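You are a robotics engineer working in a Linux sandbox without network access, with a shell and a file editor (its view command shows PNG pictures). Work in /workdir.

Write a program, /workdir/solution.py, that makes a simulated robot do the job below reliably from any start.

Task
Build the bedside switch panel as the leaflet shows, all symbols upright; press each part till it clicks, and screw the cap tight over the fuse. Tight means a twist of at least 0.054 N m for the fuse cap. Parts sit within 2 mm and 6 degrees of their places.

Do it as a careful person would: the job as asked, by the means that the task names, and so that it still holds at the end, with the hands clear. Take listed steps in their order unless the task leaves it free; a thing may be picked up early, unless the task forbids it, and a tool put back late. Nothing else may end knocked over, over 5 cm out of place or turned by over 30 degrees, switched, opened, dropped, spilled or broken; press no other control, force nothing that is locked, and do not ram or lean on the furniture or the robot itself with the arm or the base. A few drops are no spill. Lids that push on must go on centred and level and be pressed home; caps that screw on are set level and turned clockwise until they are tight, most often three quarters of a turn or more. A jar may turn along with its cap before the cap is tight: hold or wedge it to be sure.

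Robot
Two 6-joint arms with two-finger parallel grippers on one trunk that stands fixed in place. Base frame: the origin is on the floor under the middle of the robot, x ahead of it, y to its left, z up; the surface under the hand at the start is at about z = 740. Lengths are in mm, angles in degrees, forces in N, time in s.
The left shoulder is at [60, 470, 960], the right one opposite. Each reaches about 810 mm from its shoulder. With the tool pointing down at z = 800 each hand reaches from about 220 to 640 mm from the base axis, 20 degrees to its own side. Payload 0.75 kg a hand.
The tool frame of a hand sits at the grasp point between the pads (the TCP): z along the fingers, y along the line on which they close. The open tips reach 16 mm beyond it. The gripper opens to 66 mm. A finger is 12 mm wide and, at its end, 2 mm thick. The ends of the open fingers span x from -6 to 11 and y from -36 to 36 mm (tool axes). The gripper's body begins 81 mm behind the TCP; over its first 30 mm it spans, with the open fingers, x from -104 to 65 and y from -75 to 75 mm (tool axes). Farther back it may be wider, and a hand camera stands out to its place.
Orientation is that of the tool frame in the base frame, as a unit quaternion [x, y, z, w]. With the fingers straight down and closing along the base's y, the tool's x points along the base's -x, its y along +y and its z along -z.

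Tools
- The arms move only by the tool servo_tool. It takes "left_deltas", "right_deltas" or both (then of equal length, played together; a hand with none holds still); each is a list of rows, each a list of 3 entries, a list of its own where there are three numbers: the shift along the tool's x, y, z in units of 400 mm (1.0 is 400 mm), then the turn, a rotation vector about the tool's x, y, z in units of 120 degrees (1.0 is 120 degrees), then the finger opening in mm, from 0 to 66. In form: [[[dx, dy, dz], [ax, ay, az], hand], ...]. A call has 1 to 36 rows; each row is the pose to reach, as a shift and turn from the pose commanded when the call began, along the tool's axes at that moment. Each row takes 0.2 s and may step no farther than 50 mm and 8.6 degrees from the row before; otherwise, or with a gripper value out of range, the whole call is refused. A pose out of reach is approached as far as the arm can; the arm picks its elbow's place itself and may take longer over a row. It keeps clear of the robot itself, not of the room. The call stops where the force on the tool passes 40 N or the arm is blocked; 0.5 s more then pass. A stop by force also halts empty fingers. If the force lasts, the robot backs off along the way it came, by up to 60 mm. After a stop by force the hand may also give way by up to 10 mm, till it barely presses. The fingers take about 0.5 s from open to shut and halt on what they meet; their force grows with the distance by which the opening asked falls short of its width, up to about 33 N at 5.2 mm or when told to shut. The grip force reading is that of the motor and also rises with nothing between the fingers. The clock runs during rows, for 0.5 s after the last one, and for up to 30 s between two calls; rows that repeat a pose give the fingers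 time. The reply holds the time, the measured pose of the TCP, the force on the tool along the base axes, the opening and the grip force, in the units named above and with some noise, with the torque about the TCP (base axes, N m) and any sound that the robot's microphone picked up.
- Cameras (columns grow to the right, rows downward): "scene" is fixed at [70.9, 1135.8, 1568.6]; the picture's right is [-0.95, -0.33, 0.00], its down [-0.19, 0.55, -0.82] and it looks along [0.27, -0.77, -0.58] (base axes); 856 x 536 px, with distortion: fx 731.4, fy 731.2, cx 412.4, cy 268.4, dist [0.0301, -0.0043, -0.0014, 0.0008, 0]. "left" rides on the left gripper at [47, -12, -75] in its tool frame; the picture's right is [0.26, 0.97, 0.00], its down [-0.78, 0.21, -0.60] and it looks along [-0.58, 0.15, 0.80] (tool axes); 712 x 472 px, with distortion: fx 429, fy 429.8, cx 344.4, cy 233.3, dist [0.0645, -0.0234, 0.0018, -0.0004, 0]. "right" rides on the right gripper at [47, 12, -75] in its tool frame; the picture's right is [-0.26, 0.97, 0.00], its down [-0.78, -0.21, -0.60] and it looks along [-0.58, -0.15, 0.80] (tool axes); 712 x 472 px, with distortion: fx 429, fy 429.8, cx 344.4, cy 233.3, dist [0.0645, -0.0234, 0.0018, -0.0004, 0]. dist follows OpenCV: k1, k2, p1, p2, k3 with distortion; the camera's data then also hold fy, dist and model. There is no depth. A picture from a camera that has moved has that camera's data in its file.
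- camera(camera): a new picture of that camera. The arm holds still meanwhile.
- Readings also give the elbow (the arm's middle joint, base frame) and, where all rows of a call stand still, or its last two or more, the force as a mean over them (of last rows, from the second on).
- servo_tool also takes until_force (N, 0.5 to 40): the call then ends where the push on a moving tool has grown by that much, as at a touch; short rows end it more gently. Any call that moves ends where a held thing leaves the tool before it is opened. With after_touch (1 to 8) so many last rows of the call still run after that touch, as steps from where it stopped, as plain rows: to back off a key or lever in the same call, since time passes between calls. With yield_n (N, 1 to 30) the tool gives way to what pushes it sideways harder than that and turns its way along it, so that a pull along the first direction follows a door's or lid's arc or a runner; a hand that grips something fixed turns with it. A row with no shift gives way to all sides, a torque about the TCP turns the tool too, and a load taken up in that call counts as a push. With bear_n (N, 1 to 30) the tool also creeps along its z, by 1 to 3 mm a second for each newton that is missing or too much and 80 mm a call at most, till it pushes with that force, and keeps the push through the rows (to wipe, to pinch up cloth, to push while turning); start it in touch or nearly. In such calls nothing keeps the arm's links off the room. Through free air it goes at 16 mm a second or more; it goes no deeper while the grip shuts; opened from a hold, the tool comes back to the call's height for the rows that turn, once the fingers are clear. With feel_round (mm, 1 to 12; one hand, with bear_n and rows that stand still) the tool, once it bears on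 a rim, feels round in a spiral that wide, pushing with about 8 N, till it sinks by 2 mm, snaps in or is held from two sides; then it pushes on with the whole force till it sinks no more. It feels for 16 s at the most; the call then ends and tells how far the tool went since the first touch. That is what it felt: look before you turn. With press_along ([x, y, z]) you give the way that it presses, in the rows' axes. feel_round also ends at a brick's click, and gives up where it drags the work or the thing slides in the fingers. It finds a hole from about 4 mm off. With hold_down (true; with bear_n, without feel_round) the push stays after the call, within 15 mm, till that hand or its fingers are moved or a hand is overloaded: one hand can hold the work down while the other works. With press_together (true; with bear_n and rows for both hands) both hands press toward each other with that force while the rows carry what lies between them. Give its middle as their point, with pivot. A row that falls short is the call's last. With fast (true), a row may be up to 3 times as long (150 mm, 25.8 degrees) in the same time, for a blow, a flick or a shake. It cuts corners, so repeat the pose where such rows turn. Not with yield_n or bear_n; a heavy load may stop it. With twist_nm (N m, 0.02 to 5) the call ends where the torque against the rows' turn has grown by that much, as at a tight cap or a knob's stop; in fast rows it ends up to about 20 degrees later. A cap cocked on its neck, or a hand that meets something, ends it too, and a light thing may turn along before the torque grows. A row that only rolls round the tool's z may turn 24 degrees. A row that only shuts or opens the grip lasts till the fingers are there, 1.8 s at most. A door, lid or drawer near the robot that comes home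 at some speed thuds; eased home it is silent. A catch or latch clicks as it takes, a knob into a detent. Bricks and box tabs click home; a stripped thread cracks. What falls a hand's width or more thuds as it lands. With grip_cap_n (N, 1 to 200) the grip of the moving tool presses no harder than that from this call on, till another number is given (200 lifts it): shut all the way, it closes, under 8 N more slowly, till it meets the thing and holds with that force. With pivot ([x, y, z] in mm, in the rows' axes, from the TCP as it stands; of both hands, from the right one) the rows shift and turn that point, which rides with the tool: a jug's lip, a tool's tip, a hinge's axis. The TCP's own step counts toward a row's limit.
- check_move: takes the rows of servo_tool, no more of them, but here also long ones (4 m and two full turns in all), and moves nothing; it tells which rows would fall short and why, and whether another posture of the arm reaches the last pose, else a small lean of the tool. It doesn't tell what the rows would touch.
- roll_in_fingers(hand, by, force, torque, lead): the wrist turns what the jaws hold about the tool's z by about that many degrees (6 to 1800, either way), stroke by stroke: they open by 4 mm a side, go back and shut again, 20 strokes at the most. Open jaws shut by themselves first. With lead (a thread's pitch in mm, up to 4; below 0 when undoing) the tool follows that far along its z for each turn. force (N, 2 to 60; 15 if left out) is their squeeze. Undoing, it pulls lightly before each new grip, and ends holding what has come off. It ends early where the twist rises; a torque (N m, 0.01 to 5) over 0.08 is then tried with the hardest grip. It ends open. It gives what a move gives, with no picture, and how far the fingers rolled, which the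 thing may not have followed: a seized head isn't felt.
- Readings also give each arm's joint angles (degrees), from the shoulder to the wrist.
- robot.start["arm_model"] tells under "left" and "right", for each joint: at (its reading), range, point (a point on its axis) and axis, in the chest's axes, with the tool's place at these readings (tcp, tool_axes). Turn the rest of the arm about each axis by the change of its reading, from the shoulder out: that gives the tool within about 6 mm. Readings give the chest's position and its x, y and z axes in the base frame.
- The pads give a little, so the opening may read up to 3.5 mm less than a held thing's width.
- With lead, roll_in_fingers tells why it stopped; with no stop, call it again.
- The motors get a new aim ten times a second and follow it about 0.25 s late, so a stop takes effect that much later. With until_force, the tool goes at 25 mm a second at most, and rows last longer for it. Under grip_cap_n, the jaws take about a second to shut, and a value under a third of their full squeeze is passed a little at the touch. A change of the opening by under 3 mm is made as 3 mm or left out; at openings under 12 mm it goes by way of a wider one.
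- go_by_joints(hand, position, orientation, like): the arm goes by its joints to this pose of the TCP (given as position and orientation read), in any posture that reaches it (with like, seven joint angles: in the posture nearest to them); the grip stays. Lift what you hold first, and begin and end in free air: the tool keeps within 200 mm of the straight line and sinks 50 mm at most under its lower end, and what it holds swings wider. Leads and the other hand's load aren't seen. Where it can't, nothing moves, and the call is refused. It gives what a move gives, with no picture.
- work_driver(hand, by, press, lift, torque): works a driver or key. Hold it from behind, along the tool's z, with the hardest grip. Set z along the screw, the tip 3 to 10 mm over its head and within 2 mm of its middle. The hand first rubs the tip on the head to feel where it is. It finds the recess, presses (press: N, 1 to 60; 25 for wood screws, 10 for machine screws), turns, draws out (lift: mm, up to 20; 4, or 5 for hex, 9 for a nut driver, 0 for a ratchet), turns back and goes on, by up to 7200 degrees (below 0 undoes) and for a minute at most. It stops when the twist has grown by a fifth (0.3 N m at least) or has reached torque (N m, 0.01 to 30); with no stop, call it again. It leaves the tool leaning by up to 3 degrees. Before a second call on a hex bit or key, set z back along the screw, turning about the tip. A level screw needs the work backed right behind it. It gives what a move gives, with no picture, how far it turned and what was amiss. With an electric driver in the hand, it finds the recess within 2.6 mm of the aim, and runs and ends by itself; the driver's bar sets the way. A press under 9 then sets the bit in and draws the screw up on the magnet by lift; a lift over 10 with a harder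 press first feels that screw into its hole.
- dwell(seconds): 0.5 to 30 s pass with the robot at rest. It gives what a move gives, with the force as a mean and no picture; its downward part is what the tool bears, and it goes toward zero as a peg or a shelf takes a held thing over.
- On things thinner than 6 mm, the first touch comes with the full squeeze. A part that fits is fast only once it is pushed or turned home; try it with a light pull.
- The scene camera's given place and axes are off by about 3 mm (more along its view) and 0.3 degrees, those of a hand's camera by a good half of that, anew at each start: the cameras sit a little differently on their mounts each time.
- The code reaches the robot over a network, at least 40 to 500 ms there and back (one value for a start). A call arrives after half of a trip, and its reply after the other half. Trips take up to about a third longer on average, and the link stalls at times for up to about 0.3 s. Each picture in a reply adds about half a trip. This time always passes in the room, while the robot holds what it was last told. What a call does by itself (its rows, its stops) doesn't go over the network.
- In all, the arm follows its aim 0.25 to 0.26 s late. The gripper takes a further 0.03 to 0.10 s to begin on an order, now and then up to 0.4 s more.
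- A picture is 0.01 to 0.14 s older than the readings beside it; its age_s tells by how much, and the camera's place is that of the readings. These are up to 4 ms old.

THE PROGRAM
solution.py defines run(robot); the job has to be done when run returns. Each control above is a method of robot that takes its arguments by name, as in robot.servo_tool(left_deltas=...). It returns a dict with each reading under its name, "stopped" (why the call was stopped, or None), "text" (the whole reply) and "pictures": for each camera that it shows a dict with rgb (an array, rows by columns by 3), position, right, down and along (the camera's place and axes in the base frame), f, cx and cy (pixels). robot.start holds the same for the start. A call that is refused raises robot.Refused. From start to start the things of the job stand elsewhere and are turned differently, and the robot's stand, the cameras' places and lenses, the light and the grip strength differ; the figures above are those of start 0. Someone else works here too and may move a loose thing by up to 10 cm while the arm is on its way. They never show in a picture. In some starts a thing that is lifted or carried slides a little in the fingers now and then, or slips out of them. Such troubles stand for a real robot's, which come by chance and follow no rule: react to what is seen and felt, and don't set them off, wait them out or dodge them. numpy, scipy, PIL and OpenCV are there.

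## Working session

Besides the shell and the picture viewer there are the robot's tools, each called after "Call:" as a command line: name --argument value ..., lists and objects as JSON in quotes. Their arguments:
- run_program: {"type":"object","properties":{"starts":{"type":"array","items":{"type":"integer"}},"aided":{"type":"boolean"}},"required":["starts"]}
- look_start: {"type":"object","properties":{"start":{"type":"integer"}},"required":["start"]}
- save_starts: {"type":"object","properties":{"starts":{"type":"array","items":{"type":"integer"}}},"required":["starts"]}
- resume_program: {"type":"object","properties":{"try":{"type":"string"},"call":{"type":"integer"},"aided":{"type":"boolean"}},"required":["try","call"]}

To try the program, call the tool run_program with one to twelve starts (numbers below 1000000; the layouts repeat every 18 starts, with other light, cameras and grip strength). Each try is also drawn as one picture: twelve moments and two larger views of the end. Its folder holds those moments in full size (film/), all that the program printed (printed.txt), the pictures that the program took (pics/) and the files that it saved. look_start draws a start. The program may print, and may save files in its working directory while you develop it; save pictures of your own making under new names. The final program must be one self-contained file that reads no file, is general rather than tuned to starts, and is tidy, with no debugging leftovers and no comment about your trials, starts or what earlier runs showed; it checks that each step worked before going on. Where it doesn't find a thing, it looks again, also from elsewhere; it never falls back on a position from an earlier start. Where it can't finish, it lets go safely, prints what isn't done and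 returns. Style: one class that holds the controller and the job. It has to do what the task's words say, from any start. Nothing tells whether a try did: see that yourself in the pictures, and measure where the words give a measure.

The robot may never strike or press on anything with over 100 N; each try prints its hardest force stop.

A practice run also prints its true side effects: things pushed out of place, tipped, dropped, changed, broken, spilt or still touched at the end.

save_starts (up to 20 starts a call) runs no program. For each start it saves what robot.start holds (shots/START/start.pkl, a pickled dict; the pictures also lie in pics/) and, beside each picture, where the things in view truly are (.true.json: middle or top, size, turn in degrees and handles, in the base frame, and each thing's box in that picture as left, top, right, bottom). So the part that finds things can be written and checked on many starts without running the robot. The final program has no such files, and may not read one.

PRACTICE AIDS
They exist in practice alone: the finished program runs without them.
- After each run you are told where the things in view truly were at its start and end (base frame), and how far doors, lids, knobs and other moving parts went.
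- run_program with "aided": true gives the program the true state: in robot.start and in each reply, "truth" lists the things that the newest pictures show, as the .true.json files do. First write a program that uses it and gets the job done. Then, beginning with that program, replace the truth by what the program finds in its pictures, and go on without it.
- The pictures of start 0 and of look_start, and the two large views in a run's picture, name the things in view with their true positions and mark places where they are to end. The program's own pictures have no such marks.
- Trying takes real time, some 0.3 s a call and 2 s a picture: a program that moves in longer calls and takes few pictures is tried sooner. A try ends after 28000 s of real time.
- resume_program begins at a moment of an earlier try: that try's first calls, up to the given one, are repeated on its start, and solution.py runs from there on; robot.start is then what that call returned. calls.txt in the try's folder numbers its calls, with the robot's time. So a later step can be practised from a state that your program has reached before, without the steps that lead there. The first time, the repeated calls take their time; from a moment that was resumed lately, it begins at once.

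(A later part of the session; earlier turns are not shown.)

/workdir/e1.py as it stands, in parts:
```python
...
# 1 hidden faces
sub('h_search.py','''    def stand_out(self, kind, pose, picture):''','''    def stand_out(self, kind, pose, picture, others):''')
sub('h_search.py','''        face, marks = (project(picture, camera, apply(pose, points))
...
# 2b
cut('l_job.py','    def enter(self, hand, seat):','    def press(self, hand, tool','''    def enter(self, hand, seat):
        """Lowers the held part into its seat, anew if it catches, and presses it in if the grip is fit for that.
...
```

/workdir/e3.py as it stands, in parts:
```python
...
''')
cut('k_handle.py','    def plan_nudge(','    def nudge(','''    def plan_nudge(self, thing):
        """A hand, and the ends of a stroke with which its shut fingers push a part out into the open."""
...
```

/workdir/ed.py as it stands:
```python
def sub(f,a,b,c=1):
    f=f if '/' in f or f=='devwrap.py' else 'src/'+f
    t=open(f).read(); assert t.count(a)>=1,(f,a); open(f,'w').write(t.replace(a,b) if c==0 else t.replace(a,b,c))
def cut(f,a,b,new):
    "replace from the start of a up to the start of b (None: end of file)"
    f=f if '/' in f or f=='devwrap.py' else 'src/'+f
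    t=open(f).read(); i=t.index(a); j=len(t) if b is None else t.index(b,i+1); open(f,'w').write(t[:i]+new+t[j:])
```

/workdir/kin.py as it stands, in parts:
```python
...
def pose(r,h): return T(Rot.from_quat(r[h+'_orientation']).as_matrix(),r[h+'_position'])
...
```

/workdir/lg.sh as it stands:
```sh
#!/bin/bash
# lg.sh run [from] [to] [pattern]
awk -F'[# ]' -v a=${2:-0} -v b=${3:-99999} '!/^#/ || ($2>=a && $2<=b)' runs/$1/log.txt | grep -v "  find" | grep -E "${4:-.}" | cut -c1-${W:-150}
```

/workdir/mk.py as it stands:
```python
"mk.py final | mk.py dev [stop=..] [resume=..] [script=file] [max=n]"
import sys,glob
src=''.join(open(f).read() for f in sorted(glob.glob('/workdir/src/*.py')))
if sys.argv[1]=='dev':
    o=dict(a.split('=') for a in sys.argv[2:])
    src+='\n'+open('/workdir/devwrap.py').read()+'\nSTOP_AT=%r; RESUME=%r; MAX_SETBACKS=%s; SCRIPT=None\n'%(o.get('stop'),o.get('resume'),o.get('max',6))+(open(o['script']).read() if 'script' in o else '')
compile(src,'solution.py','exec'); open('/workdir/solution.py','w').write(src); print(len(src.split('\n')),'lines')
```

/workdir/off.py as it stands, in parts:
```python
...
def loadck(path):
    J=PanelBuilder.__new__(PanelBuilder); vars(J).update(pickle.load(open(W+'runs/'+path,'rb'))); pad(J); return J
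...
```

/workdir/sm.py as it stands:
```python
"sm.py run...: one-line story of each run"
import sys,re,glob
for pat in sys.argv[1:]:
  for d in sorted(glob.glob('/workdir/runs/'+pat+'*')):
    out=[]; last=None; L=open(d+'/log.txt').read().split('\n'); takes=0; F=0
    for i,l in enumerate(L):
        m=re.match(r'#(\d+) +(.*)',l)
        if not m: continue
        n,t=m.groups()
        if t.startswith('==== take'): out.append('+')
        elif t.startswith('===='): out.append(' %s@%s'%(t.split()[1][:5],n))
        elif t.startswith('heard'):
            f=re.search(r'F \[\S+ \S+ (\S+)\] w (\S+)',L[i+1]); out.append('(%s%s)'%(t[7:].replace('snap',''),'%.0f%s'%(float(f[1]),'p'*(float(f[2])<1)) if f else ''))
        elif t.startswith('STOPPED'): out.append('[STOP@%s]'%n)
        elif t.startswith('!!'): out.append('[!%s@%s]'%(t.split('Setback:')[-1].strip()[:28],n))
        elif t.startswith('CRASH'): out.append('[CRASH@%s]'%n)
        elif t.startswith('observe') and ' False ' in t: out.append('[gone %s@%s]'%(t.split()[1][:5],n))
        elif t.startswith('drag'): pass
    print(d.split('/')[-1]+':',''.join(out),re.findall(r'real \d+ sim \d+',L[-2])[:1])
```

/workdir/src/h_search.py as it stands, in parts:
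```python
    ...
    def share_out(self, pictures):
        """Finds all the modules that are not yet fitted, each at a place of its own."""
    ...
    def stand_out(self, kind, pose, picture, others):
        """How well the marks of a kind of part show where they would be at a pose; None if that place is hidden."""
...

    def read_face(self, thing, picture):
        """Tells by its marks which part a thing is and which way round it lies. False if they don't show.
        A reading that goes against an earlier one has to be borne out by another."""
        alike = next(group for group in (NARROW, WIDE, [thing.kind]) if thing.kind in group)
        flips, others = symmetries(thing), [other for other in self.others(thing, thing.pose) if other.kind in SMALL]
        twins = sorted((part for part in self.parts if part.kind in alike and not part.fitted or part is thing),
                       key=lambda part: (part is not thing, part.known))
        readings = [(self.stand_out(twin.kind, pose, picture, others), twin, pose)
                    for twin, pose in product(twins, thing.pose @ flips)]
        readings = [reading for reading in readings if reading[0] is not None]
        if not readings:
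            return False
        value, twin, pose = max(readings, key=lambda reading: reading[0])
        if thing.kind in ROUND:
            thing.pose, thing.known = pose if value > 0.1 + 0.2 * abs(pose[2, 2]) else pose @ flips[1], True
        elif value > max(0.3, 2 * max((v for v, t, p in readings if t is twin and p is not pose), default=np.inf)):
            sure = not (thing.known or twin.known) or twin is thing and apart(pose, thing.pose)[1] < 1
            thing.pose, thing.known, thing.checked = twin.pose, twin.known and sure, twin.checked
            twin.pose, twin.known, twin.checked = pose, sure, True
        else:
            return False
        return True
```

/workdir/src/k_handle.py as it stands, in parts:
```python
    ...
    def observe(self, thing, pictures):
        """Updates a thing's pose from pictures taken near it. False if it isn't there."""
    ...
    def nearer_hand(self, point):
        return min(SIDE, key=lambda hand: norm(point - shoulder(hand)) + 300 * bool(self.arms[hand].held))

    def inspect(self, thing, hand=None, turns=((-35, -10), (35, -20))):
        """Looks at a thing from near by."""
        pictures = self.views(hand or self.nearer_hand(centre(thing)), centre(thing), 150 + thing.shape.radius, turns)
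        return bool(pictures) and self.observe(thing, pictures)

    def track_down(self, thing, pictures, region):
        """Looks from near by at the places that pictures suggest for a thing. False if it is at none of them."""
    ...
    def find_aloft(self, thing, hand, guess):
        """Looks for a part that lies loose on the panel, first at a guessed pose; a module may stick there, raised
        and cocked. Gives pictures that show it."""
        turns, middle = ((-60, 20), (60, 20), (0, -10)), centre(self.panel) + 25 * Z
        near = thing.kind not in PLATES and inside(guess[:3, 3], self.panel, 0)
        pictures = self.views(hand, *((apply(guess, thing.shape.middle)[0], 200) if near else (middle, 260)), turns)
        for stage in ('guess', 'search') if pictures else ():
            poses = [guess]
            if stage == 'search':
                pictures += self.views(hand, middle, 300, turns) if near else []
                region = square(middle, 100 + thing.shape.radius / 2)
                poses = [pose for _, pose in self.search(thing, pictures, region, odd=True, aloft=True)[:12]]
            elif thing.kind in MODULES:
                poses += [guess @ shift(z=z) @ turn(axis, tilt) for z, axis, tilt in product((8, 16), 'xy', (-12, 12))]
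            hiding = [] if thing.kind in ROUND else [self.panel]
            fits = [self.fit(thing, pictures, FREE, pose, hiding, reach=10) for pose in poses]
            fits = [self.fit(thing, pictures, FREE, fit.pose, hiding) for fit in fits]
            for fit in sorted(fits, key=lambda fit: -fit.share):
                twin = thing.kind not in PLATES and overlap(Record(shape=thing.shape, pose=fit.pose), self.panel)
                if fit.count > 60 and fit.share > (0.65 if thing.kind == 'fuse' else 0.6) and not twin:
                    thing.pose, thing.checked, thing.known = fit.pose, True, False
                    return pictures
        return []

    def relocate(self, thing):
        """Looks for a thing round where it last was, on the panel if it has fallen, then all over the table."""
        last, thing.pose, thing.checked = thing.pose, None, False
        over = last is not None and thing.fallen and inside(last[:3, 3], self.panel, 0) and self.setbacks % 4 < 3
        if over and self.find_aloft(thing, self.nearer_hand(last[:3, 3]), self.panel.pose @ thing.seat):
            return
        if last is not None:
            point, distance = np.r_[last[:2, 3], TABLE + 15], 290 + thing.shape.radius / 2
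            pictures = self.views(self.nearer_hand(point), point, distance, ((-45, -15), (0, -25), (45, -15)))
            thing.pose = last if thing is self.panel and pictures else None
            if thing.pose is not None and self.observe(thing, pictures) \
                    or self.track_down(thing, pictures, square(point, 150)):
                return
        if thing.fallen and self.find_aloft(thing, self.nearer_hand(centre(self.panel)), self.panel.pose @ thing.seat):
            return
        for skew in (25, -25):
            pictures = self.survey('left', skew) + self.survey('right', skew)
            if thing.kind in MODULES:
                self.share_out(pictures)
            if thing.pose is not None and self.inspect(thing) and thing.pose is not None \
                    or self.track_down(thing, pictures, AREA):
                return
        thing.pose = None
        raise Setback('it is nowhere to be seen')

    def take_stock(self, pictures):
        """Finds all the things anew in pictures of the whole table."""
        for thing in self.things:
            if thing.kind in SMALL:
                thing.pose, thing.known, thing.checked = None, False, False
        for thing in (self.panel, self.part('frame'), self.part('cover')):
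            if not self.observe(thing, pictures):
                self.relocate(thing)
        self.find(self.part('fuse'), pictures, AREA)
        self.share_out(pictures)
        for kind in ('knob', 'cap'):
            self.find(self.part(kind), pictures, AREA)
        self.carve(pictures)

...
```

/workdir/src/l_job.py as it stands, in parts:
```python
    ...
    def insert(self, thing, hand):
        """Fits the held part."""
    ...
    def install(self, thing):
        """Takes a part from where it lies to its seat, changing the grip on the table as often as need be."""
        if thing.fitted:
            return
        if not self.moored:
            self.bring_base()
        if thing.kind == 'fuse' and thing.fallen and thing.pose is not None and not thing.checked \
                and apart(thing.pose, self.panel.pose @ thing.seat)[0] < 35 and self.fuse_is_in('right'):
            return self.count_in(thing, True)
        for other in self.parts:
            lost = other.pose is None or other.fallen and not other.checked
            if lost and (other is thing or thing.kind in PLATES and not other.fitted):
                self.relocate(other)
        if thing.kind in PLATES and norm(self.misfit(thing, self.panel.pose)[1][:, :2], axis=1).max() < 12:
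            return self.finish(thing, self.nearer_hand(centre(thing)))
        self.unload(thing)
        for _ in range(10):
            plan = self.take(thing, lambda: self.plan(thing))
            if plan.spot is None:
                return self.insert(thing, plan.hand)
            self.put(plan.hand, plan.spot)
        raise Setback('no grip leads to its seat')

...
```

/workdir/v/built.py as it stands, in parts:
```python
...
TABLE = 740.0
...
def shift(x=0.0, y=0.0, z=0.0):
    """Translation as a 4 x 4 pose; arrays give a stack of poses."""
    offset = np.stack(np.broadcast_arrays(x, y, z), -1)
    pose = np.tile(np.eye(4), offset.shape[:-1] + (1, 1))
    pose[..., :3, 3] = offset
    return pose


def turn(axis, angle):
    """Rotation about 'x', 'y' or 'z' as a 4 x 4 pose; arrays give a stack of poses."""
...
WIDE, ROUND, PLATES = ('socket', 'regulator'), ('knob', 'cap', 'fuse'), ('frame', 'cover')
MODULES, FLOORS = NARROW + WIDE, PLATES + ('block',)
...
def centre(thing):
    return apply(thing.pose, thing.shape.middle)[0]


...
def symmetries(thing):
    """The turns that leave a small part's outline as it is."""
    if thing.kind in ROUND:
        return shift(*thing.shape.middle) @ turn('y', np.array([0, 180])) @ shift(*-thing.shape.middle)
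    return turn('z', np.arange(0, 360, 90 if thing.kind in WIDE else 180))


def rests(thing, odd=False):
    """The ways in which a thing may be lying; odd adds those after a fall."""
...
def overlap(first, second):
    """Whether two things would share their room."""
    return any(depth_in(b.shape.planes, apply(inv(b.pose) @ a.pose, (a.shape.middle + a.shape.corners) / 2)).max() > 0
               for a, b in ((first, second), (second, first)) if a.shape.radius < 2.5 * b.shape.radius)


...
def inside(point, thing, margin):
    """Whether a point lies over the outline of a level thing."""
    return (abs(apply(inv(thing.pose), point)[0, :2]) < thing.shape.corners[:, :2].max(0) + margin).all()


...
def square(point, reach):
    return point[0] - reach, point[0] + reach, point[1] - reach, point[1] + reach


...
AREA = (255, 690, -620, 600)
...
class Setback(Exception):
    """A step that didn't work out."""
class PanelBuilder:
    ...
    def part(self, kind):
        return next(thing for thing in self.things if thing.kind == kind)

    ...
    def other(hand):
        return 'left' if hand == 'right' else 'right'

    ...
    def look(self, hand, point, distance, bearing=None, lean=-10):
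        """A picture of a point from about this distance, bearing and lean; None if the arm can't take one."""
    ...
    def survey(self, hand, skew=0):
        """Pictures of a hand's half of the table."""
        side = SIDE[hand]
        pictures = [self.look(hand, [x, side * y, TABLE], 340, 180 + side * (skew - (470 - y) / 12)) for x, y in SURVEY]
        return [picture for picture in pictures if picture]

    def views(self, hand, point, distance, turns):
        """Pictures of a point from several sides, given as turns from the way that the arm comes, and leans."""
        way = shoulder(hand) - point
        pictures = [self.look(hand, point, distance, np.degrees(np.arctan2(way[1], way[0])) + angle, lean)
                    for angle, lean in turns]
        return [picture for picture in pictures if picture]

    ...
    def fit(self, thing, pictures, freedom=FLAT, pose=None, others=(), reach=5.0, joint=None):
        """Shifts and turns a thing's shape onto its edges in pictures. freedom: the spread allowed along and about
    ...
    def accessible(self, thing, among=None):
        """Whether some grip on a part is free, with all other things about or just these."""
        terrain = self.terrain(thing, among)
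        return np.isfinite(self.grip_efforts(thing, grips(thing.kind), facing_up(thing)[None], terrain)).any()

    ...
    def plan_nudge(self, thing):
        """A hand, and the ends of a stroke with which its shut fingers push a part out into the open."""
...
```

```bash
cd /workdir && cat devwrap.py | head -150; cat ed.py; cat sdrop.py
```

```text
"development wrapper: logging, truth comparison, checkpoints"
import sys,os,pickle,time,copy,traceback
sys.path.insert(0,'/workdir')
np.set_printoptions(suppress=True,linewidth=220,formatter={'float':'{:.1f}'.format})
NAME={'switch panel base':'base','grid frame':'frame','cover plate':'cover','fuse block':'block','light switch':'light','lamp switch':'lamp','cooling switch':'cooling','privacy switch':'privacy','housekeeping switch':'housekeeping','charger module':'charger','socket module':'socket','fuse holder':'holder','fan regulator':'regulator','regulator knob':'knob','fuse cap':'cap','fuse':'fuse'}
SLIDES=4
class Stop(Exception): pass
class Spy:
    def __init__(s,robot): s.r=robot; s.start=robot.start; s.n=0; s.truth=None; s.wait=0; s.Refused=robot.Refused
    def __getattr__(s,name):
        def call(**k):
            s.n+=1; t=time.time(); r=getattr(s.r,name)(**k); s.wait+=time.time()-t
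            if name=='camera': s.truth=r.get('truth'); s.shot=r['pictures'][k['camera']]
            if r.get('stopped'): LOG('   STOPPED',r['stopped'][:150])
            for l in r['text'].split('\n'):
                if l.startswith('heard') or 'out of reach' in l: LOG('   ',l[:160])
            return r
        return call
FLOG=open('log.txt','w')
def LOG(*a): print('#%d'%SPY.n,*a,file=FLOG,flush=True)
def tp(p): return '%s y%.1f t%.1f'%(p[:3,3]-[0,0,740],heading(p) if abs(p[2,2])>.5 else np.degrees(np.arctan2(-p[1,2],-p[0,2])),np.degrees(np.arccos(np.clip(p[2,2],-1,1)))) if p is not None else None
def small(t): return Record(**{k:v for k,v in vars(t).items() if k!='shape'})
class Dev(PanelBuilder):
    def save(s,tag):
        if getattr(s,'saved',None)==SPY.n and tag!='end': return
        s.saved=SPY.n
        pickle.dump({k:v for k,v in vars(s).items() if k not in('robot',)},open('ck_%d.pkl'%SPY.n,'wb')); LOG('====',tag,'real %.0f sim %.0f'%(time.time()-T0,s.reply['time_s']))
    def snap(s,hand):
        p=super().snap(hand); p.n=SPY.n; sh=SPY.shot
        os.makedirs('d',exist_ok=True); cv2.imwrite('d/%04d.png'%SPY.n,sh['rgb'][...,::-1])
        pickle.dump(dict(hand=hand,shot={k:v for k,v in sh.items() if k!='rgb'},arms=copy.deepcopy({h:Record(**{k:(v if k!='held' else v and [t is v for t in s.things].index(True)) for k,v in vars(a).items()}) for h,a in s.arms.items()}),things=[small(t) for t in s.things],truth=SPY.truth),open('d/%04d.pkl'%SPY.n,'wb'))
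        return p
    def tr(s,t):
        if not SPY.truth or t.pose is None: return ''
        l=[x for x in SPY.truth if x['name'] in NAME]
        if not l: return ''
        x=min(l,key=lambda x:norm(x['centre']-centre(t))+10*(NAME[x['name']]!=t.kind)); return '| true %s d=%s y%d t%d z%s'%(NAME[x['name']],centre(t)-x['centre'],x['yaw'],x['tilt'],x['foot_top_z'][0])
    def fit_near(s,*a,**k):
        f=super().fit_near(*a,**k); s.fits=getattr(s,'fits',[])+[f]; return f
    def plan_drag(s):
        p=super().plan_drag(); LOG('  drag',p.hand,p.grip[:3,3],'->',tp(p.spot[-1])); return p
    def fit(s,*a,**k):
        s.lastfit=f=super().fit(*a,**k); s.topfit=max(getattr(s,'topfit',f),f,key=lambda f:f.share); return f
    def calibrate_by(s,pictures,things,rough=False):
        r=super().calibrate_by(pictures,things,rough); LOG('calibrate',len(r[0]),'share %.2f'%r[1],[tp(t.pose) for t in things]); return r
    def find(s,t,pictures,region,odd=False):
        r=super().find(t,pictures,region,odd); LOG('  find',t.kind,r,tp(t.pose)); return r
    def observe(s,t,pictures):
        b=t.pose; s.fits=[]; r=super().observe(t,pictures); s.lastfit=max(s.fits,key=lambda f:f.share) if s.fits else s.lastfit; LOG('  observe',t.kind,r,'%.2f/%d'%(s.lastfit.share,s.lastfit.count),tp(t.pose),'known' if t.known else '','moved %.1f %.1f'%apart(b,t.pose) if t.pose is not None else '',s.tr(t)); return r
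    def plan(s,t,aside=()):
        t0=time.time(); p=super().plan(t,aside); LOG('  plan',t.kind,p.hand,'lean %.0f'%np.degrees(np.arccos(np.clip(-(t.pose@p.grip)[2,2],-1,1))),'q',s.angles(p.hand,t.pose@p.grip).round(),'->',tp(p.spot),'%.1fs'%(time.time()-t0)); return p
    def strays(s,hand):
        r=super().strays(hand); LOG('  strays',r); return r
    def plan_nudge(s,t):
        r=super().plan_nudge(t); LOG('  nudge',t.kind,r[0],tp(r[1]),tp(r[2])); return r
    def hindrance(s,t):
        r=super().hindrance(t); LOG('  hindrance of',t.kind,r and r.kind); return r
    def choose_berth(s):
        b=super().choose_berth(); LOG('berth',tp(b)); return b
    def check_hold(s,hand,*k):
        a=s.arms[hand]; g=a.grip; s.topfit=Record(share=-1); p=super().check_hold(hand,*k); s.lastfit=s.topfit; LOG('  hold',a.held.kind,'w',a.width,'%.2f/%d'%(s.lastfit.share,s.lastfit.count),to_vector(inv(g)@a.grip),s.tr(a.held)); return p
    def see_panel(s,picture,part,**k):
        b=s.panel.pose
        try: return super().see_panel(picture,part,**k)
        finally: LOG('  aim','%.2f/%d'%(s.lastfit.share,s.lastfit.count),'panel moved',to_vector(inv(b)@s.lastfit.pose))
    def find_aloft(s,t,hand,guess):
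        t0=time.time(); r=super().find_aloft(t,hand,guess); LOG('  aloft',t.kind,bool(r),'%.2f/%d'%(s.lastfit.share,s.lastfit.count),'off',to_vector(inv(s.panel.pose@t.seat)@t.pose) if r else '',s.tr(t)); return r
    def fingers(s,hand,*a,**k):
        r=super().fingers(hand,*a,**k)
        if SLIDES>4: LOG('    fingers',r)
        return r
    def wiggle(s,hand,pose,down,across):
        r=super().wiggle(hand,pose,down,across); LOG('    wiggle',across,'miss',s.miss(hand,pose),'F',s.arms[hand].force); return r
    def press_on(s,hand,point,*a):
        r=super().press_on(hand,point,*a); LOG('   press_on',point,'gap %.1f'%r,s.snaps,s.pops); return r
    def turn_cap(s,hand,*a):
        s.save('turn cap'); s.tw=[]; r=super().turn_cap(hand,*a); LOG('   turned',r,' '.join('%d'%round(100*x) for x in s.tw)); s.tw=None; return r
    def take_cap_anew(s,hand,way):
        w=s.arms[hand].width; tw,s.tw=getattr(s,'tw',None),None; r=super().take_cap_anew(hand,way); s.tw=tw
        LOG('   regrip w %.1f -> %.1f q6 %.0f'%(w,s.arms[hand].width,s.arms[hand].q[5]),s.tr(s.part('cap'))); return r
    def follow(s,hand,*a,**k):
        r=super().follow(hand,*a,**k)
        if getattr(s,'tw',None) is not None: s.tw.append(s.arms[hand].twist)
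        return r
    def fuse_is_in(s,hand):
        r=super().fuse_is_in(hand); LOG('  check fuse',r,s.tr(s.part('fuse'))); return r
    def insert(s,t,hand):
        s.save('insert '+t.kind); return super().insert(t,hand)
    def retire(s):
        super().retire(); LOG('FINAL',verdict(SPY.truth),'%.2f'%s.lastfit.share)
    def slide(s,hand,pose,*a,**k):
        r=super().slide(hand,pose,*a,**k); arm=s.arms[hand]
        if k.get('step',25)<=SLIDES: LOG('    slide push',norm(k.get('push',0)),'miss',((s.tool(hand)-pose)@[0,0,TIP,1])[:3],'F',arm.force,'w',arm.width)
        return r
    def attempt(s,what,step,*a,**k):
        s.save(what)
        if what==STOP_AT: raise Stop()
        return super().attempt(what,step,*a,**k)
    def take(s,t,choose):
        s.save('take '+t.kind); return super().take(t,choose)
    def report(s,what,setback):
        LOG('!! SETBACK',traceback.format_exc().split('\n')[-2]); s.nset=getattr(s,'nset',0)+1; print(what,setback)
        if isinstance(setback,Stop): raise setback
        if not isinstance(setback,Setback): LOG(traceback.format_exc()[-900:])
        if s.nset>MAX_SETBACKS: raise Stop()
def verdict(truth):
    if not truth: return ''
    b=[x for x in truth if x['name']=='switch panel base']
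    if not b: return 'no base'
    P=shift(*b[0]['centre'][:2],TABLE)@turn('z',b[0]['yaw']); out=[]
    for k,seat in LEAFLET:
        c=apply(P@seat,SHAPES[k].middle)[0]; l=[x for x in truth if NAME.get(x['name'])==k]
        if not l: out.append(k+' unseen'); continue
        x=min(l,key=lambda x:norm(x['centre']-c)); d=x['centre']-c; dy=wrap(x['yaw']-b[0]['yaw'])
        if norm(d[:2])>2.5 or abs(d[2])>1.3 or x['tilt']>3 or (k not in ROUND+('cover',) and abs(dy)>4): out.append('%s %s %d'%(k,d,dy))
    return out
def refresh(J):
    seats={id(t):s for t,(k,s) in zip(J.parts,LEAFLET)}
    for t in J.things[1:]: t.shape=SHAPES[t.kind]; t.seat=seats.get(id(t))
def run(robot):
    global SPY,T0
    SPY=Spy(robot); T0=time.time(); COV=set(); M=sys.monitoring; FN=PanelBuilder.run.__code__.co_filename
    def hit(code,line):
        if code.co_filename==FN: COV.add(line)
        return M.DISABLE
    M.use_tool_id(1,'cov'); M.register_callback(1,M.events.LINE,hit); M.set_events(1,M.events.LINE)
    if RESUME:
        J=Dev.__new__(Dev); vars(J).update(pickle.load(open('/workdir/runs/'+RESUME,'rb'))); J.robot=SPY; SPY.n=int(RESUME.split('_')[-1][:-4]); J.brim=getattr(J,'brim',250); [vars(a).setdefault(k,[]) for a in J.arms.values() for k in('barred','missed')]; J.pops=getattr(J,'pops',0); J.snaps=getattr(J,'snaps',sum(p.fitted and p.kind not in('fuse','cap') for p in J.parts)); J.blocked=getattr(J,'blocked',None); J.setbacks=J.nset=0; [setattr(a,'errors',np.insert(a.errors,10,[0,0])) for a in J.arms.values() if len(a.errors)==16]; refresh(J); J.carve([])
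    else: J=Dev(SPY)
    try:
        if SCRIPT: SCRIPT(J)
        else: J.run()
    except Stop: print('stopped')
    except Exception: LOG('CRASH',traceback.format_exc()[-1500:]); print('CRASH')
    finally:
        import resource; pickle.dump(COV,open('cov.pkl','wb')); J.save('end'); LOG('cpu %.0f rss %d'%(time.process_time(),resource.getrusage(0).ru_maxrss/1000)); J.save('end')
def sub(f,a,b,c=1):
    f=f if '/' in f or f=='devwrap.py' else 'src/'+f
    t=open(f).read(); assert t.count(a)>=1,(f,a); open(f,'w').write(t.replace(a,b) if c==0 else t.replace(a,b,c))
def cut(f,a,b,new):
    "replace from the start of a up to the start of b (None: end of file)"
    f=f if '/' in f or f=='devwrap.py' else 'src/'+f
    t=open(f).read(); i=t.index(a); j=len(t) if b is None else t.index(b,i+1); open(f,'w').write(t[:i]+new+t[j:])
REAL=Dev.insert
def dropping(s,t,h):
    xy,z=s.drop; a=s.arms[h]; seat=s.choose_seat(h).copy(); seat[:3,3]=[*xy,z]
    s.travel(h,s.panel.pose@seat@a.grip); t.pose=s.tool(h)@inv(a.grip); a.held=None; t.fallen,t.checked=True,False
    s.fingers(h,66); s.fingers(h,66); s.snap(h); LOG('#### DROPPED',t.kind,s.drop,[x for x in SPY.truth if NAME.get(x['name'])==t.kind])
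def drops(J,kind,L):
    t=[p for p in J.parts if p.kind==kind and not p.fitted][0]; Dev.insert=dropping
    for J.drop in L:
        J.nset=0
        if not J.attempt(kind,J.install,t,tries=6): LOG('#### FAILED'); raise Stop()
    Dev.insert=REAL; J.nset=0
    if not J.attempt(kind,J.install,t,tries=6): LOG('#### FAILED'); raise Stop()
```

```bash
cd /workdir && cat > p2.py <<'E'
from ed import *
sub('k_handle.py','''                twin = thing.kind not in PLATES and overlap(Record(shape=thing.shape, pose=fit.pose), self.panel)
                if fit.count > 60 and fit.share > (0.65 if thing.kind == 'fuse' else 0.6) and not twin:
''','''                twin = thing.kind not in PLATES and overlap(Record(shape=thing.shape, pose=fit.pose), self.panel)
                blank = stage == 'guess' and thing.kind in MODULES and not self.marked(thing, fit.pose, pictures)
                if fit.count > 60 and fit.share > (0.8 if blank else 0.65 if thing.kind == 'fuse' else 0.6) \\
                        and not twin:
''')
cut('k_handle.py','    def relocate(self, thing):','    def take_stock','''    def find_nearby(self, thing, last):
        """Looks for a thing on the table round its last pose."""
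        point, distance = np.r_[last[:2, 3], TABLE + 15], 290 + thing.shape.radius / 2
        pictures = self.views(self.nearer_hand(point), point, distance, ((-45, -15), (0, -25), (45, -15)))
        thing.pose = last if thing is self.panel and pictures else None
        return thing.pose is not None and self.observe(thing, pictures) \\
            or self.track_down(thing, pictures, square(point, 150))

    def find_anywhere(self, thing):
        """Looks for a thing all over the table."""
        for skew in (25, -25):
            pictures = self.survey('left', skew) + self.survey('right', skew)
            if thing.kind in MODULES:
                self.share_out(pictures)
            if thing.pose is not None and self.inspect(thing) and thing.pose is not None \\
                    or self.track_down(thing, pictures, AREA):
                return True
        return False

    def relocate(self, thing):
        """Looks for a thing round where it last was, on the panel if it has fallen, and all over the table.
        The panel's many edges can feign a part, so after some setbacks it comes last."""
        last, thing.pose, thing.checked = thing.pose, None, False
        looks = [lambda: last is not None and self.find_nearby(thing, last), lambda: self.find_anywhere(thing)]
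        if thing.fallen:
            over = last is not None and inside(last[:3, 3], self.panel, 0)
            hand = self.nearer_hand(last[:3, 3] if over else centre(self.panel))
            looks.insert(2 if self.setbacks in DOUBTS else 0 if over else 1,
                         lambda: self.find_aloft(thing, hand, self.panel.pose @ thing.seat))
        if not any(look() for look in looks):
            thing.pose = None
            raise Setback('it is nowhere to be seen')

''')
sub('h_search.py','''    def read_face(self, thing, picture):''','''    def marked(self, thing, pose, pictures):
        """Whether most of some pictures show a module's marks at a pose, one way round or another."""
        return np.median([max(self.stand_out(thing.kind, twin, picture, []) or 0 for twin in pose @ symmetries(thing))
                          for picture in pictures]) > 0.3

    def read_face(self, thing, picture):''')
sub('l_job.py','''lost = other.pose is None or other.fallen and not other.checked''','''lost = other.pose is None or other.fallen and (not other.checked or self.setbacks in DOUBTS)''')
E
python3 p2.py; grep -n "SURVEY =\|PANEL_VIEWS =\|AREA =" -B2 -A3 src/*.py | cut -c1-150; grep -n "fallen" src/*.py | cut -c1-170
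```

```text
src/c_optics.py-74-# ---------------------------------------------------------------- the work area
src/c_optics.py-75-
src/c_optics.py:76:AREA = (255, 690, -620, 600)
src/c_optics.py-77-MAP_X, MAP_Y = np.arange(100, 900, 2.5), np.arange(-800, 800, 2.5)
src/c_optics.py:78:SURVEY = [(340, 0), (570, 10), (590, 180), (340, 130), (275, 170), (330, 260), (590, 350), (340, 390), (275, 370),
src/c_optics.py-79-          (330, 520), (580, 510)]
src/c_optics.py:80:PANEL_VIEWS = [(270, -70, -10), (200, -20, 10), (200, 25, -25), (240, 70, -10)]  # distance, turn, lean
src/c_optics.py-81-FINGER_POINTS = np.array([(x, y, z) for z, xs, ys in ((16, (-6, 0.5, 7), (0, 3)), (6, (-8, 1, 11), (0, 6)),
src/c_optics.py-82-                                                      (-6, (-11, 2, 15), (0, 9)), (-22, (-14, 2, 19), (0, 14)))
src/c_optics.py-83-                          for x in xs for y in ys], float)
src/b_shapes.py:133:    return Record(kind=kind, shape=SHAPES[kind], seat=seat, pose=pose, checked=False, known=False, fallen=False,
src/d_motion.py:48:                arm.held.fallen, arm.held.checked, arm.held = True, False, None
src/h_search.py:20:        odd: it may have fallen; aloft: it lies on the panel."""
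src/h_search.py:128:        if thing.kind == 'fuse' and not thing.fallen:
src/h_search.py:149:                  for merit, pose in self.trials(thing, pictures, AREA, thing.fallen, 0.6)]
src/k_handle.py:5:        if thing.kind == 'fuse' and not thing.fallen:
src/k_handle.py:15:            found = self.find(thing, pictures, square(centre(thing), 20 + thing.shape.radius / 5), thing.fallen)
src/k_handle.py:38:        if thing.kind == 'fuse' and not thing.fallen:
src/k_handle.py:41:        for _, pose in self.trials(thing, pictures, region, thing.fallen, 0.5):
src/k_handle.py:96:        """Looks for a thing round where it last was, on the panel if it has fallen, and all over the table.
src/k_handle.py:100:        if thing.fallen:
src/k_handle.py:157:        deeper = 1.8 * (thing.kind == 'fuse' and thing.fallen)  # the fingers have to touch the table
src/k_handle.py:231:        thing.fallen |= thing.kind == 'fuse'  # it is out of its block
src/k_handle.py:288:            thing.pose, thing.fallen = shift(*0.8 * (self.tool(hand) - start)[:2, 3]) @ thing.pose, True
src/k_handle.py:307:        elif (thing.kind in SMALL or thing.kind == 'fuse' and thing.fallen) \
src/l_job.py:130:        plate.fallen = True
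src/l_job.py:183:            cap.fallen, cap.checked = True, False
src/l_job.py:234:        fuse.fallen, fuse.checked = True, False
src/l_job.py:262:        thing.pose, thing.fitted, thing.fallen, thing.checked = self.panel.pose @ thing.seat, fitted, not fitted, False
src/l_job.py:273:        if thing.kind == 'fuse' and thing.fallen and thing.pose is not None and not thing.checked \
src/l_job.py:277:            lost = other.pose is None or other.fallen and (not other.checked or self.setbacks in DOUBTS)
```

```bash
cd /workdir && python3 - <<'E'
from ed import *
sub('c_optics.py','''PANEL_VIEWS = [(270, -70, -10), (200, -20, 10), (200, 25, -25), (240, 70, -10)]  # distance, turn, lean
''','''PANEL_VIEWS = [(270, -70, -10), (200, -20, 10), (200, 25, -25), (240, 70, -10)]  # distance, turn, lean
DOUBTS = (3, 4, 8)  # after so many setbacks a fallen part is looked for afresh, on the table first
''')
E
ls runs/087_start67/ck_* | tr '\n' ' '; cat > an65.py <<'E'
from off import *
J=loadck('087_start67/ck_430.pkl')
ch=J.part('charger'); print(ch.pose[:3,3]); ch.fallen=True
for t in J.parts:
    if not t.fitted and t is not ch and t.kind!='cover': t.pose=None
J.part('cover').pose=shift(536,-249,TABLE)@turn('z',91)
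for x,y in ((609,-70),(650,0),(680,0),(680,100),(700,-200),(700,300),(720,0)):
  out=''
  for yaw in range(0,360,36):
    ch.pose=shift(x,y,TABLE)@turn('z',yaw)@rests(ch)[1]
    if J.accessible(ch): out+='G'
    else:
        try: J.plan_nudge(ch); out+='n'
        except Setback: out+='-'
  print(x,y,out)
E
python3 an65.py
```

```text
runs/087_start67/ck_0.pkl runs/087_start67/ck_101.pkl runs/087_start67/ck_119.pkl runs/087_start67/ck_152.pkl runs/087_start67/ck_160.pkl runs/087_start67/ck_178.pkl runs/087_start67/ck_188.pkl runs/087_start67/ck_222.pkl runs/087_start67/ck_239.pkl runs/087_start67/ck_250.pkl runs/087_start67/ck_258.pkl runs/087_start67/ck_285.pkl runs/087_start67/ck_298.pkl runs/087_start67/ck_309.pkl runs/087_start67/ck_316.pkl runs/087_start67/ck_333.pkl runs/087_start67/ck_345.pkl runs/087_start67/ck_360.pkl runs/087_start67/ck_366.pkl runs/087_start67/ck_384.pkl runs/087_start67/ck_390.pkl runs/087_start67/ck_407.pkl runs/087_start67/ck_413.pkl runs/087_start67/ck_430.pkl runs/087_start67/ck_446.pkl runs/087_start67/ck_452.pkl runs/087_start67/ck_470.pkl runs/087_start67/ck_485.pkl runs/087_start67/ck_497.pkl runs/087_start67/ck_506.pkl runs/087_start67/ck_522.pkl runs/087_start67/ck_536.pkl runs/087_start67/ck_543.pkl runs/087_start67/ck_571.pkl runs/087_start67/ck_585.pkl runs/087_start67/ck_596.pkl runs/087_start67/ck_601.pkl runs/087_start67/ck_618.pkl runs/087_start67/ck_628.pkl runs/087_start67/ck_654.pkl runs/087_start67/ck_662.pkl runs/087_start67/ck_675.pkl runs/087_start67/ck_683.pkl runs/087_start67/ck_692.pkl runs/087_start67/ck_75.pkl runs/087_start67/ck_826.pkl runs/087_start67/ck_833.pkl runs/087_start67/ck_849.pkl runs/087_start67/ck_852.pkl runs/087_start67/ck_88.pkl [ 343.21 -295.19  740.  ]
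609 -70 GGGGGnnGGG
650 0 ----------
680 0 ----------
680 100 nnnnnnnnnn
700 -200 GGnnnGGnGn
700 300 GnnnnGnnnn
720 0 ----------
```

```bash
cd /workdir && cp solution.py final_088.py && python3 mk.py dev max=10
```

```text
2326 lines
```

Call:
run_program --starts '[76,78,79,80]' --aided true

```text
start 76: the program ran to its end; ended at 1367 s after 886 calls; force stops 0; side effects: none; picture: runs/091_start76/film.png
truly, at the start (base frame, mm): switch panel base middle [552.0, -8.0, 766.0], turned -83.0 degrees; fuse middle [360.0, -325.0, 756.0], turned -91.0 degrees; grid frame middle [516.0, 228.0, 745.0], turned 92.0 degrees; light switch middle [453.0, 381.0, 751.0], turned -86.0 degrees; light switch middle [375.0, -160.0, 751.0], turned 180.0 degrees; lamp switch middle [397.0, 65.0, 751.0], turned 23.0 degrees; cooling switch middle [385.0, 354.0, 751.0], turned 74.0 degrees; fan regulator middle [286.0, -204.0, 761.0], turned -154.0 degrees; socket module middle [355.0, 229.0, 755.0], turned -84.0 degrees; charger module middle [392.0, -15.0, 751.0], turned 68.0 degrees; privacy switch middle [295.0, 68.0, 751.0], turned 107.0 degrees; housekeeping switch middle [367.0, -85.0, 751.0], turned 25.0 degrees; fuse holder middle [292.0, 346.0, 751.0], turned -155.0 degrees; fuse cap middle [325.0, -377.0, 748.0], turned 178.0 degrees; cover plate middle [536.0, -247.0, 745.0], turned 92.0 degrees; regulator knob middle [384.0, -229.0, 747.0], turned -178.0 degrees
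truly, at the end (base frame, mm): switch panel base middle [347.0, 4.0, 766.0], turned -81.0 degrees; fuse middle [322.0, -57.0, 811.0], turned -103.0 degrees; grid frame middle [347.0, 4.0, 793.0], turned -81.0 degrees; light switch middle [376.0, 43.0, 795.0], turned -81.0 degrees; light switch middle [372.0, 65.0, 795.0], turned -81.0 degrees; lamp switch middle [380.0, 21.0, 795.0], turned -81.0 degrees; cooling switch middle [383.0, -1.0, 795.0], turned -81.0 degrees; fan regulator middle [389.0, -35.0, 798.0], turned -80.0 degrees; socket module middle [305.0, 43.0, 793.0], turned -80.0 degrees; charger module middle [311.0, 9.0, 793.0], turned -81.0 degrees; privacy switch middle [314.0, -13.0, 795.0], turned -81.0 degrees; housekeeping switch middle [318.0, -35.0, 795.0], turned -81.0 degrees; fuse holder middle [322.0, -57.0, 795.0], turned -81.0 degrees; fuse cap middle [322.0, -57.0, 818.0], turned 8.0 degrees; cover plate middle [347.0, 4.0, 799.0], turned 99.0 degrees; regulator knob middle [389.0, -35.0, 816.0], turned -77.0 degrees
base the fingers missed it
charger it slipped out of the fingers
The panel is built.

start 78: the program ran to its end; ended at 1382 s after 889 calls; force stops 0; side effects: none; picture: runs/091_start78/film.png
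truly, at the start (base frame, mm): switch panel base middle [547.0, -44.0, 766.0], turned -86.0 degrees; fuse middle [370.0, -336.0, 756.0], turned -104.0 degrees; grid frame middle [535.0, 213.0, 745.0], turned -132.0 degrees; light switch middle [383.0, -14.0, 751.0], turned 136.0 degrees; light switch middle [382.0, -421.0, 751.0], turned -79.0 degrees; lamp switch middle [322.0, 127.0, 751.0], turned 27.0 degrees; cooling switch middle [314.0, 328.0, 751.0], turned -120.0 degrees; fan regulator middle [536.0, -239.0, 761.0], turned 13.0 degrees; socket module middle [342.0, 215.0, 755.0], turned -120.0 degrees; charger module middle [417.0, -191.0, 751.0], turned -22.0 degrees; privacy switch middle [370.0, 62.0, 751.0], turned 102.0 degrees; housekeeping switch middle [298.0, 7.0, 751.0], turned 117.0 degrees; fuse holder middle [343.0, -90.0, 751.0], turned 153.0 degrees; fuse cap middle [331.0, -206.0, 749.0], turned 50.0 degrees; cover plate middle [544.0, -383.0, 745.0], turned 7.0 degrees; regulator knob middle [492.0, -348.0, 751.0], turned -22.0 degrees
truly, at the end (base frame, mm): switch panel base middle [334.0, -14.0, 766.0], turned -83.0 degrees; grid frame middle [334.0, -14.0, 793.0], turned -83.0 degrees; light switch middle [361.0, 46.0, 795.0], turned -83.0 degrees; light switch middle [364.0, 24.0, 795.0], turned -83.0 degrees; lamp switch middle [367.0, 2.0, 795.0], turned -83.0 degrees; cooling switch middle [370.0, -21.0, 795.0], turned -83.0 degrees; fan regulator middle [374.0, -54.0, 798.0], turned -83.0 degrees; socket module middle [293.0, 26.0, 793.0], turned -83.0 degrees; charger module middle [298.0, -7.0, 793.0], turned -83.0 degrees; privacy switch middle [300.0, -30.0, 795.0], turned -83.0 degrees; housekeeping switch middle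 [303.0, -52.0, 795.0], turned -83.0 degrees; fuse holder middle [306.0, -74.0, 795.0], turned -82.0 degrees; fuse cap middle [306.0, -74.0, 818.0], turned 126.0 degrees; cover plate middle [334.0, -14.0, 799.0], turned 97.0 degrees; regulator knob middle [374.0, -54.0, 816.0], turned 133.0 degrees; breakfast box left front ear middle [312.0, 558.0, 741.0], turned to -0.0 degrees (shut 90.0, open 0.0)
truly, parts that move: breakfast box left front ear turns from 90 (shut) to 0 (open) degrees: -0 at the start, -0 to -0 on the way, -0 at the end
cooling the panel is not as it was
The panel is built.

start 79: the program ran to its end; ended at 1733 s after 970 calls; force stops 0; side effects: none; picture: runs/091_start79/film.png
truly, at the start (base frame, mm): switch panel base middle [600.0, -77.0, 766.0], turned -88.0 degrees; fuse middle [418.0, -411.0, 756.0], turned -72.0 degrees; grid frame middle [566.0, 184.0, 745.0], turned 130.0 degrees; light switch middle [317.0, 103.0, 751.0], turned 95.0 degrees; light switch middle [348.0, -322.0, 751.0], turned -111.0 degrees; lamp switch middle [390.0, 104.0, 751.0], turned 98.0 degrees; cooling switch middle [332.0, 31.0, 751.0], turned 0.0 degrees; fan regulator middle [329.0, -209.0, 761.0], turned 126.0 degrees; socket module middle [323.0, -36.0, 755.0], turned -92.0 degrees; charger module middle [437.0, -164.0, 751.0], turned 83.0 degrees; privacy switch middle [407.0, -24.0, 751.0], turned 106.0 degrees; housekeeping switch middle [421.0, -98.0, 751.0], turned 121.0 degrees; fuse holder middle [389.0, 181.0, 751.0], turned -41.0 degrees; fuse cap middle [558.0, -222.0, 748.0], turned -115.0 degrees; cover plate middle [606.0, -339.0, 745.0], turned -117.0 degrees; regulator knob middle [542.0, -332.0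, 757.0], turned -112.0 degrees
truly, at the end (base frame, mm): switch panel base middle [401.0, -35.0, 766.0], turned -86.0 degrees; fuse middle [371.0, -93.0, 811.0], turned -4.0 degrees; grid frame middle [401.0, -35.0, 793.0], turned -86.0 degrees; light switch middle [432.0, 24.0, 795.0], turned -86.0 degrees; light switch middle [434.0, 1.0, 795.0], turned -86.0 degrees; lamp switch middle [435.0, -21.0, 795.0], turned -86.0 degrees; cooling switch middle [437.0, -44.0, 795.0], turned -86.0 degrees; fan regulator middle [439.0, -77.0, 798.0], turned -86.0 degrees; socket module middle [363.0, 8.0, 793.0], turned -86.0 degrees; charger module middle [366.0, -26.0, 793.0], turned -87.0 degrees; privacy switch middle [367.0, -49.0, 795.0], turned -86.0 degrees; housekeeping switch middle [369.0, -71.0, 795.0], turned -86.0 degrees; fuse holder middle [370.0, -93.0, 795.0], turned -86.0 degrees; fuse cap middle [370.0, -93.0, 818.0], turned 29.0 degrees; cover plate middle [401.0, -35.0, 799.0], turned -86.0 degrees; regulator knob middle [439.0, -77.0, 816.0], turned -103.0 degrees
truly, parts that move: breakfast box inner wall turns from 90 (shut) to 0 (open) degrees: -0 at the start, -0 to -0 on the way, -0 at the end; breakfast box left front ear turns from 90 (shut) to 0 (open) degrees: -0 at the start, -0 to -0 on the way, -0 at the end; breakfast box wall top turns from 90 (shut) to 0 (open) degrees: -0 at the start, -0 to -0 on the way, -0 at the end; breakfast box front wall turns from 90 (shut) to 0 (open) degrees: -0 at the start, -0 to -0 on the way, -0 at the end; breakfast box left side turns from 90 (shut) to 0 (open) degrees: 0 at the start, 0 to 0 on the way, 0 at the end
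frame it slipped out of the fingers
frame the panel is not as it was
The panel is built.

start 80: the program ran to its end; ended at 1374 s after 904 calls; force stops 0; side effects: none; picture: runs/091_start80/film.png
truly, at the start (base frame, mm): switch panel base middle [586.0, 119.0, 766.0], turned -14.0 degrees; fuse middle [410.0, -194.0, 756.0], turned -95.0 degrees; grid frame middle [572.0, 361.0, 745.0], turned -166.0 degrees; light switch middle [393.0, 232.0, 751.0], turned -26.0 degrees; light switch middle [320.0, 13.0, 751.0], turned -166.0 degrees; lamp switch middle [387.0, 73.0, 751.0], turned -5.0 degrees; cooling switch middle [346.0, 141.0, 751.0], turned -16.0 degrees; fan regulator middle [371.0, -306.0, 761.0], turned 62.0 degrees; socket module middle [410.0, 385.0, 755.0], turned 114.0 degrees; charger module middle [329.0, -92.0, 751.0], turned 135.0 degrees; privacy switch middle [358.0, 463.0, 751.0], turned -149.0 degrees; housekeeping switch middle [415.0, 140.0, 751.0], turned -158.0 degrees; fuse holder middle [420.0, -29.0, 751.0], turned -9.0 degrees; fuse cap middle [331.0, -186.0, 759.0], turned -119.0 degrees; cover plate middle [586.0, -185.0, 745.0], turned -75.0 degrees; regulator knob middle [578.0, -194.0, 757.0], turned 94.0 degrees
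truly, at the end (base frame, mm): switch panel base middle [367.0, 31.0, 766.0], turned -88.0 degrees; grid frame middle [367.0, 31.0, 793.0], turned -88.0 degrees; light switch middle [401.0, 66.0, 795.0], turned -88.0 degrees; light switch middle [400.0, 89.0, 795.0], turned -88.0 degrees; lamp switch middle [402.0, 44.0, 795.0], turned -88.0 degrees; cooling switch middle [403.0, 21.0, 795.0], turned -87.0 degrees; fan regulator middle [404.0, -12.0, 798.0], turned -88.0 degrees; socket module middle [331.0, 75.0, 793.0], turned -88.0 degrees; charger module middle [332.0, 41.0, 793.0], turned -88.0 degrees; privacy switch middle [333.0, 18.0, 795.0], turned -88.0 degrees; housekeeping switch middle [334.0, -4.0, 795.0], turned -88.0 degrees; fuse holder middle [335.0, -27.0, 795.0], turned -88.0 degrees; fuse cap middle [335.0, -27.0, 818.0], turned -133.0 degrees; cover plate middle [367.0, 31.0, 799.0], turned -88.0 degrees; regulator knob middle [404.0, -12.0, 816.0], turned 142.0 degrees; pickle pot middle [424.0, 567.0, 759.0], turned -90.0 degrees
cover the panel is not as it was
The panel is built.
```

```bash
cd /workdir; python3 sm.py 091; n=$(grep -m1 "slipped" runs/091_start76/log.txt | tr -d '#' | cut -d' ' -f1); W=190 ./lg.sh 091_start76 $((n-12)) $((n+50)) '.' | grep -v slide; grep -h "SETBACK" -B4 runs/091_start7[89]/log.txt runs/091_start80/log.txt | cut -c1-170
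```

```text
091_start76:  surve@0 base@75[!the fingers missed it@84]+[gone house@86]++++ frame@188 inser@194(24) light@209+ inser@230(22) light@245++ inser@276(29p) lamp@303 inser@309(30p) cooli@337+ inser@353() regul@371 inser@379(19) socke@397 inser@404(27) charg@422+ inser@444[STOP@445][!it slipped out of the finger@445]+++ inser@495(28p) priva@523 inser@531() house@549+ inser@566(26) holde@584++ inser@615(20) cover@631 inser@639(24p) fuse@679 inser@684 cap@697+ inser@722 turn@730 knob@863 inser@868(24) clear@883 end@886 end@886 ['real 1868 sim 1366']
091_start78:  surve@0 base@75+[gone holde@94]++++ frame@193 inser@202(22) light@218+ inser@241(24) light@259+ inser@281(20) lamp@296+ inser@321(26) cooli@339++ inser@371[!the panel is not as it was@373]+ inser@396(21) regul@412 inser@421(30p) socke@446 inser@461(23) charg@479++ inser@517(27) priva@535+ inser@557(23) house@573 inser@580() holde@597 inser@602(32p) cover@628+ inser@656(23p) fuse@682 inser@689 cap@702 inser@709 turn@719 knob@849+ inser@872(15) clear@886 end@889 end@889 ['real 1836 sim 1382']
091_start79:  surve@0 base@75+++++ frame@180+[gone frame@196][gone frame@208] inser@216[STOP@217][!it slipped out of the finger@217]+ inser@232[!the panel is not as it was@236]+ inser@277(28p) light@308++ inser@337(29p) light@364++ inser@397() lamp@415++ inser@448(26) cooli@466 inser@476(22p) regul@503 inser@508(20) socke@523 inser@529(25) charg@547 inser@553(25) priva@571+ inser@591(16) house@606+ inser@625(27) holde@642++ inser@675(28) cover@694+ inser@716(22p) fuse@743 inser@749 cap@775++ inser@812 turn@819 knob@947 inser@953(20) clear@967 end@970 end@970 ['real 2245 sim 1733']
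091_start80:  surve@0 base@75+++++++++ frame@258 inser@267(33p) light@306+ inser@330(15) light@345+ inser@367(24p) lamp@395 inser@401(23) cooli@418 inser@425(28) regul@443 inser@450(18) socke@466 inser@475(24) charg@491 inser@499(22) priva@515++ inser@547(19) house@563+ inser@584(30p) holde@612 inser@620(22) cover@636+ inser@656[!the panel is not as it was@658]+ inser@680(25p) fuse@707 inser@714 cap@727 inser@734 turn@743 knob@878 inser@887(20) clear@901 end@904 end@904 ['real 1902 sim 1374']
#436 ==== take charger real 1008 sim 720
#436   plan charger right lean 20 q [13.0 42.0 84.0 -25.0 42.0 -109.0] -> None 0.0s
#438   observe charger True 0.90/53 [599.1 -407.1 0.0] y140.5 t0.0 known moved 2.6 0.5 | true charger d=[-2.9 5.9 -0.6] y140 t0 z740.0
#444 ==== insert charger real 1016 sim 728
#445    STOPPED stopped in row 35 (right hand): the held thing left the tool; the commanded pose is now the measured one
#445 !! SETBACK <run_path>.Setback: it slipped out of the fingers
#457   aloft charger True 0.71/238 off [52.4 32.0 36.6 -110.6 10.4 -118.2] | true charger d=[-3.1 4.0 -0.5] y-2 t84 z796.0
#457 ==== take charger real 1053 sim 756
#457   plan charger left lean 18 q [66.0 55.0 48.0 -16.0 71.0 -91.0] -> [412.3 204.9 9.5] y-100.0 t86.0 2.1s
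#460   observe charger True 0.77/129 [346.7 -35.5 73.2] y107.0 t85.2  moved 0.7 0.1 | true charger d=[-3.8 3.8 -0.5] y-2 t84 z796.0
#469   hold charger w 29.9 0.65/121 [0.1 -0.0 1.1 0.5 0.5 0.2] | true charger d=[-5.1 3.7 -0.3] y77 t85 z762.0
#473 ==== take charger real 1086 sim 792
#473   plan charger left lean 45 q [13.0 39.0 108.0 65.0 52.0 -137.0] -> [400.0 235.0 0.0] y80.0 t0.0 2.2s
#475   observe charger True 0.60/102 [412.8 211.2 9.5] y-100.9 t86.0 known moved 5.6 179.9 | true charger d=[-4.3 9.3 -0.5] y80 t86 z739.0
#475   plan charger left lean 45 q [12.0 39.0 107.0 64.0 53.0 -137.0] -> [415.0 220.0 0.0] y-100.0 t0.0 2.2s
#481   hold charger w 43.7 0.94/69 [7.1 0.1 -8.2 1.3 -7.5 1.1] | true charger d=[-6.6 1.0 -5.5] y-100 t1 z756.0
#485 ==== take charger real 1117 sim 817
#485   plan charger left lean 20 q [26.0 31.0 105.0 31.0 42.0 84.0] -> None 0.0s
#487   observe charger True 0.92/73 [422.2 226.4 0.0] y-90.3 t0.0 known moved 9.8 9.7 | true charger d=[-3.8 5.4 -0.6] y-90 t0 z740.0
#487   plan charger left lean 10 q [29.0 31.0 103.0 15.0 42.0 -70.0] -> None 0.0s
#489   observe charger True 0.74/102 [421.3 226.1 -0.0] y-91.0 t0.0 known moved 1.0 0.7 | true charger d=[-4.7 5.1 -0.6] y-90 t0 z740.0
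#495 ==== insert charger real 1130 sim 831
#366   observe cooling True 0.70/162 [462.5 205.2 -0.0] y80.6 t0.0 known moved 1.8 0.6 | true cooling d=[2.5 2.2 -0.7] y80 t0 z740.0
#371 ==== insert cooling real 865 sim 639
#373   hold cooling w 43.7 0.71/128 [0.4 -0.3 -0.2 -0.0 -0.1 0.0] | true cooling d=[3.0 1.7 0.4] y-83 t0 z821.0
#373   aim 0.46/153 panel moved [-0.8 -0.7 0.1 0.1 0.1 -0.4]
#373 !! SETBACK <run_path>.Setback: the panel is not as it was
--
#206   plan frame left lean 24 q [22.0 53.0 68.0 29.0 60.0 -89.0] -> None 0.0s
#208   observe frame False 0.35/397 [538.0 174.1 0.0] y-98.3 t0.0  moved 0.0 0.0 | true frame d=[15.0 -0.9 -5.5] y-100 t3 z740.0
#216 ==== insert frame real 655 sim 458
#217    STOPPED stopped in row 9 (left hand): the held thing left the tool; the commanded pose is now the measured one
#217 !! SETBACK <run_path>.Setback: it slipped out of the fingers
--
#232 ==== insert frame real 686 sim 487
#234   hold frame w 28.3 0.45/180 [0.0 -0.0 -0.0 -0.0 -0.0 0.0] | true frame d=[9.1 -3.6 0.1] y-86 t0 z809.0
#234   aim 0.35/52 panel moved [-0.4 3.3 -1.3 -0.0 0.0 -0.0]
#236   aim 0.26/98 panel moved [0.7 -0.4 -0.9 0.0 0.1 1.2]
#236 !! SETBACK <run_path>.Setback: the panel is not as it was
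--
#652   observe cover True 0.90/137 [591.4 -179.7 0.0] y105.6 t0.0  moved 0.6 0.0 | true cover d=[5.4 5.3 -0.2] y-75 t0 z740.0
#656 ==== insert cover real 1424 sim 1064
#658   hold cover w 19.1 0.74/97 [-1.8 0.0 -0.1 1.0 1.6 0.4] | true cover d=[3.0 4.9 5.5] y-87 t3 z809.0
#658   aim 0.46/109 panel moved [-0.1 -0.5 1.4 -0.0 -0.0 -0.1]
#658 !! SETBACK <run_path>.Setback: the panel is not as it was
```

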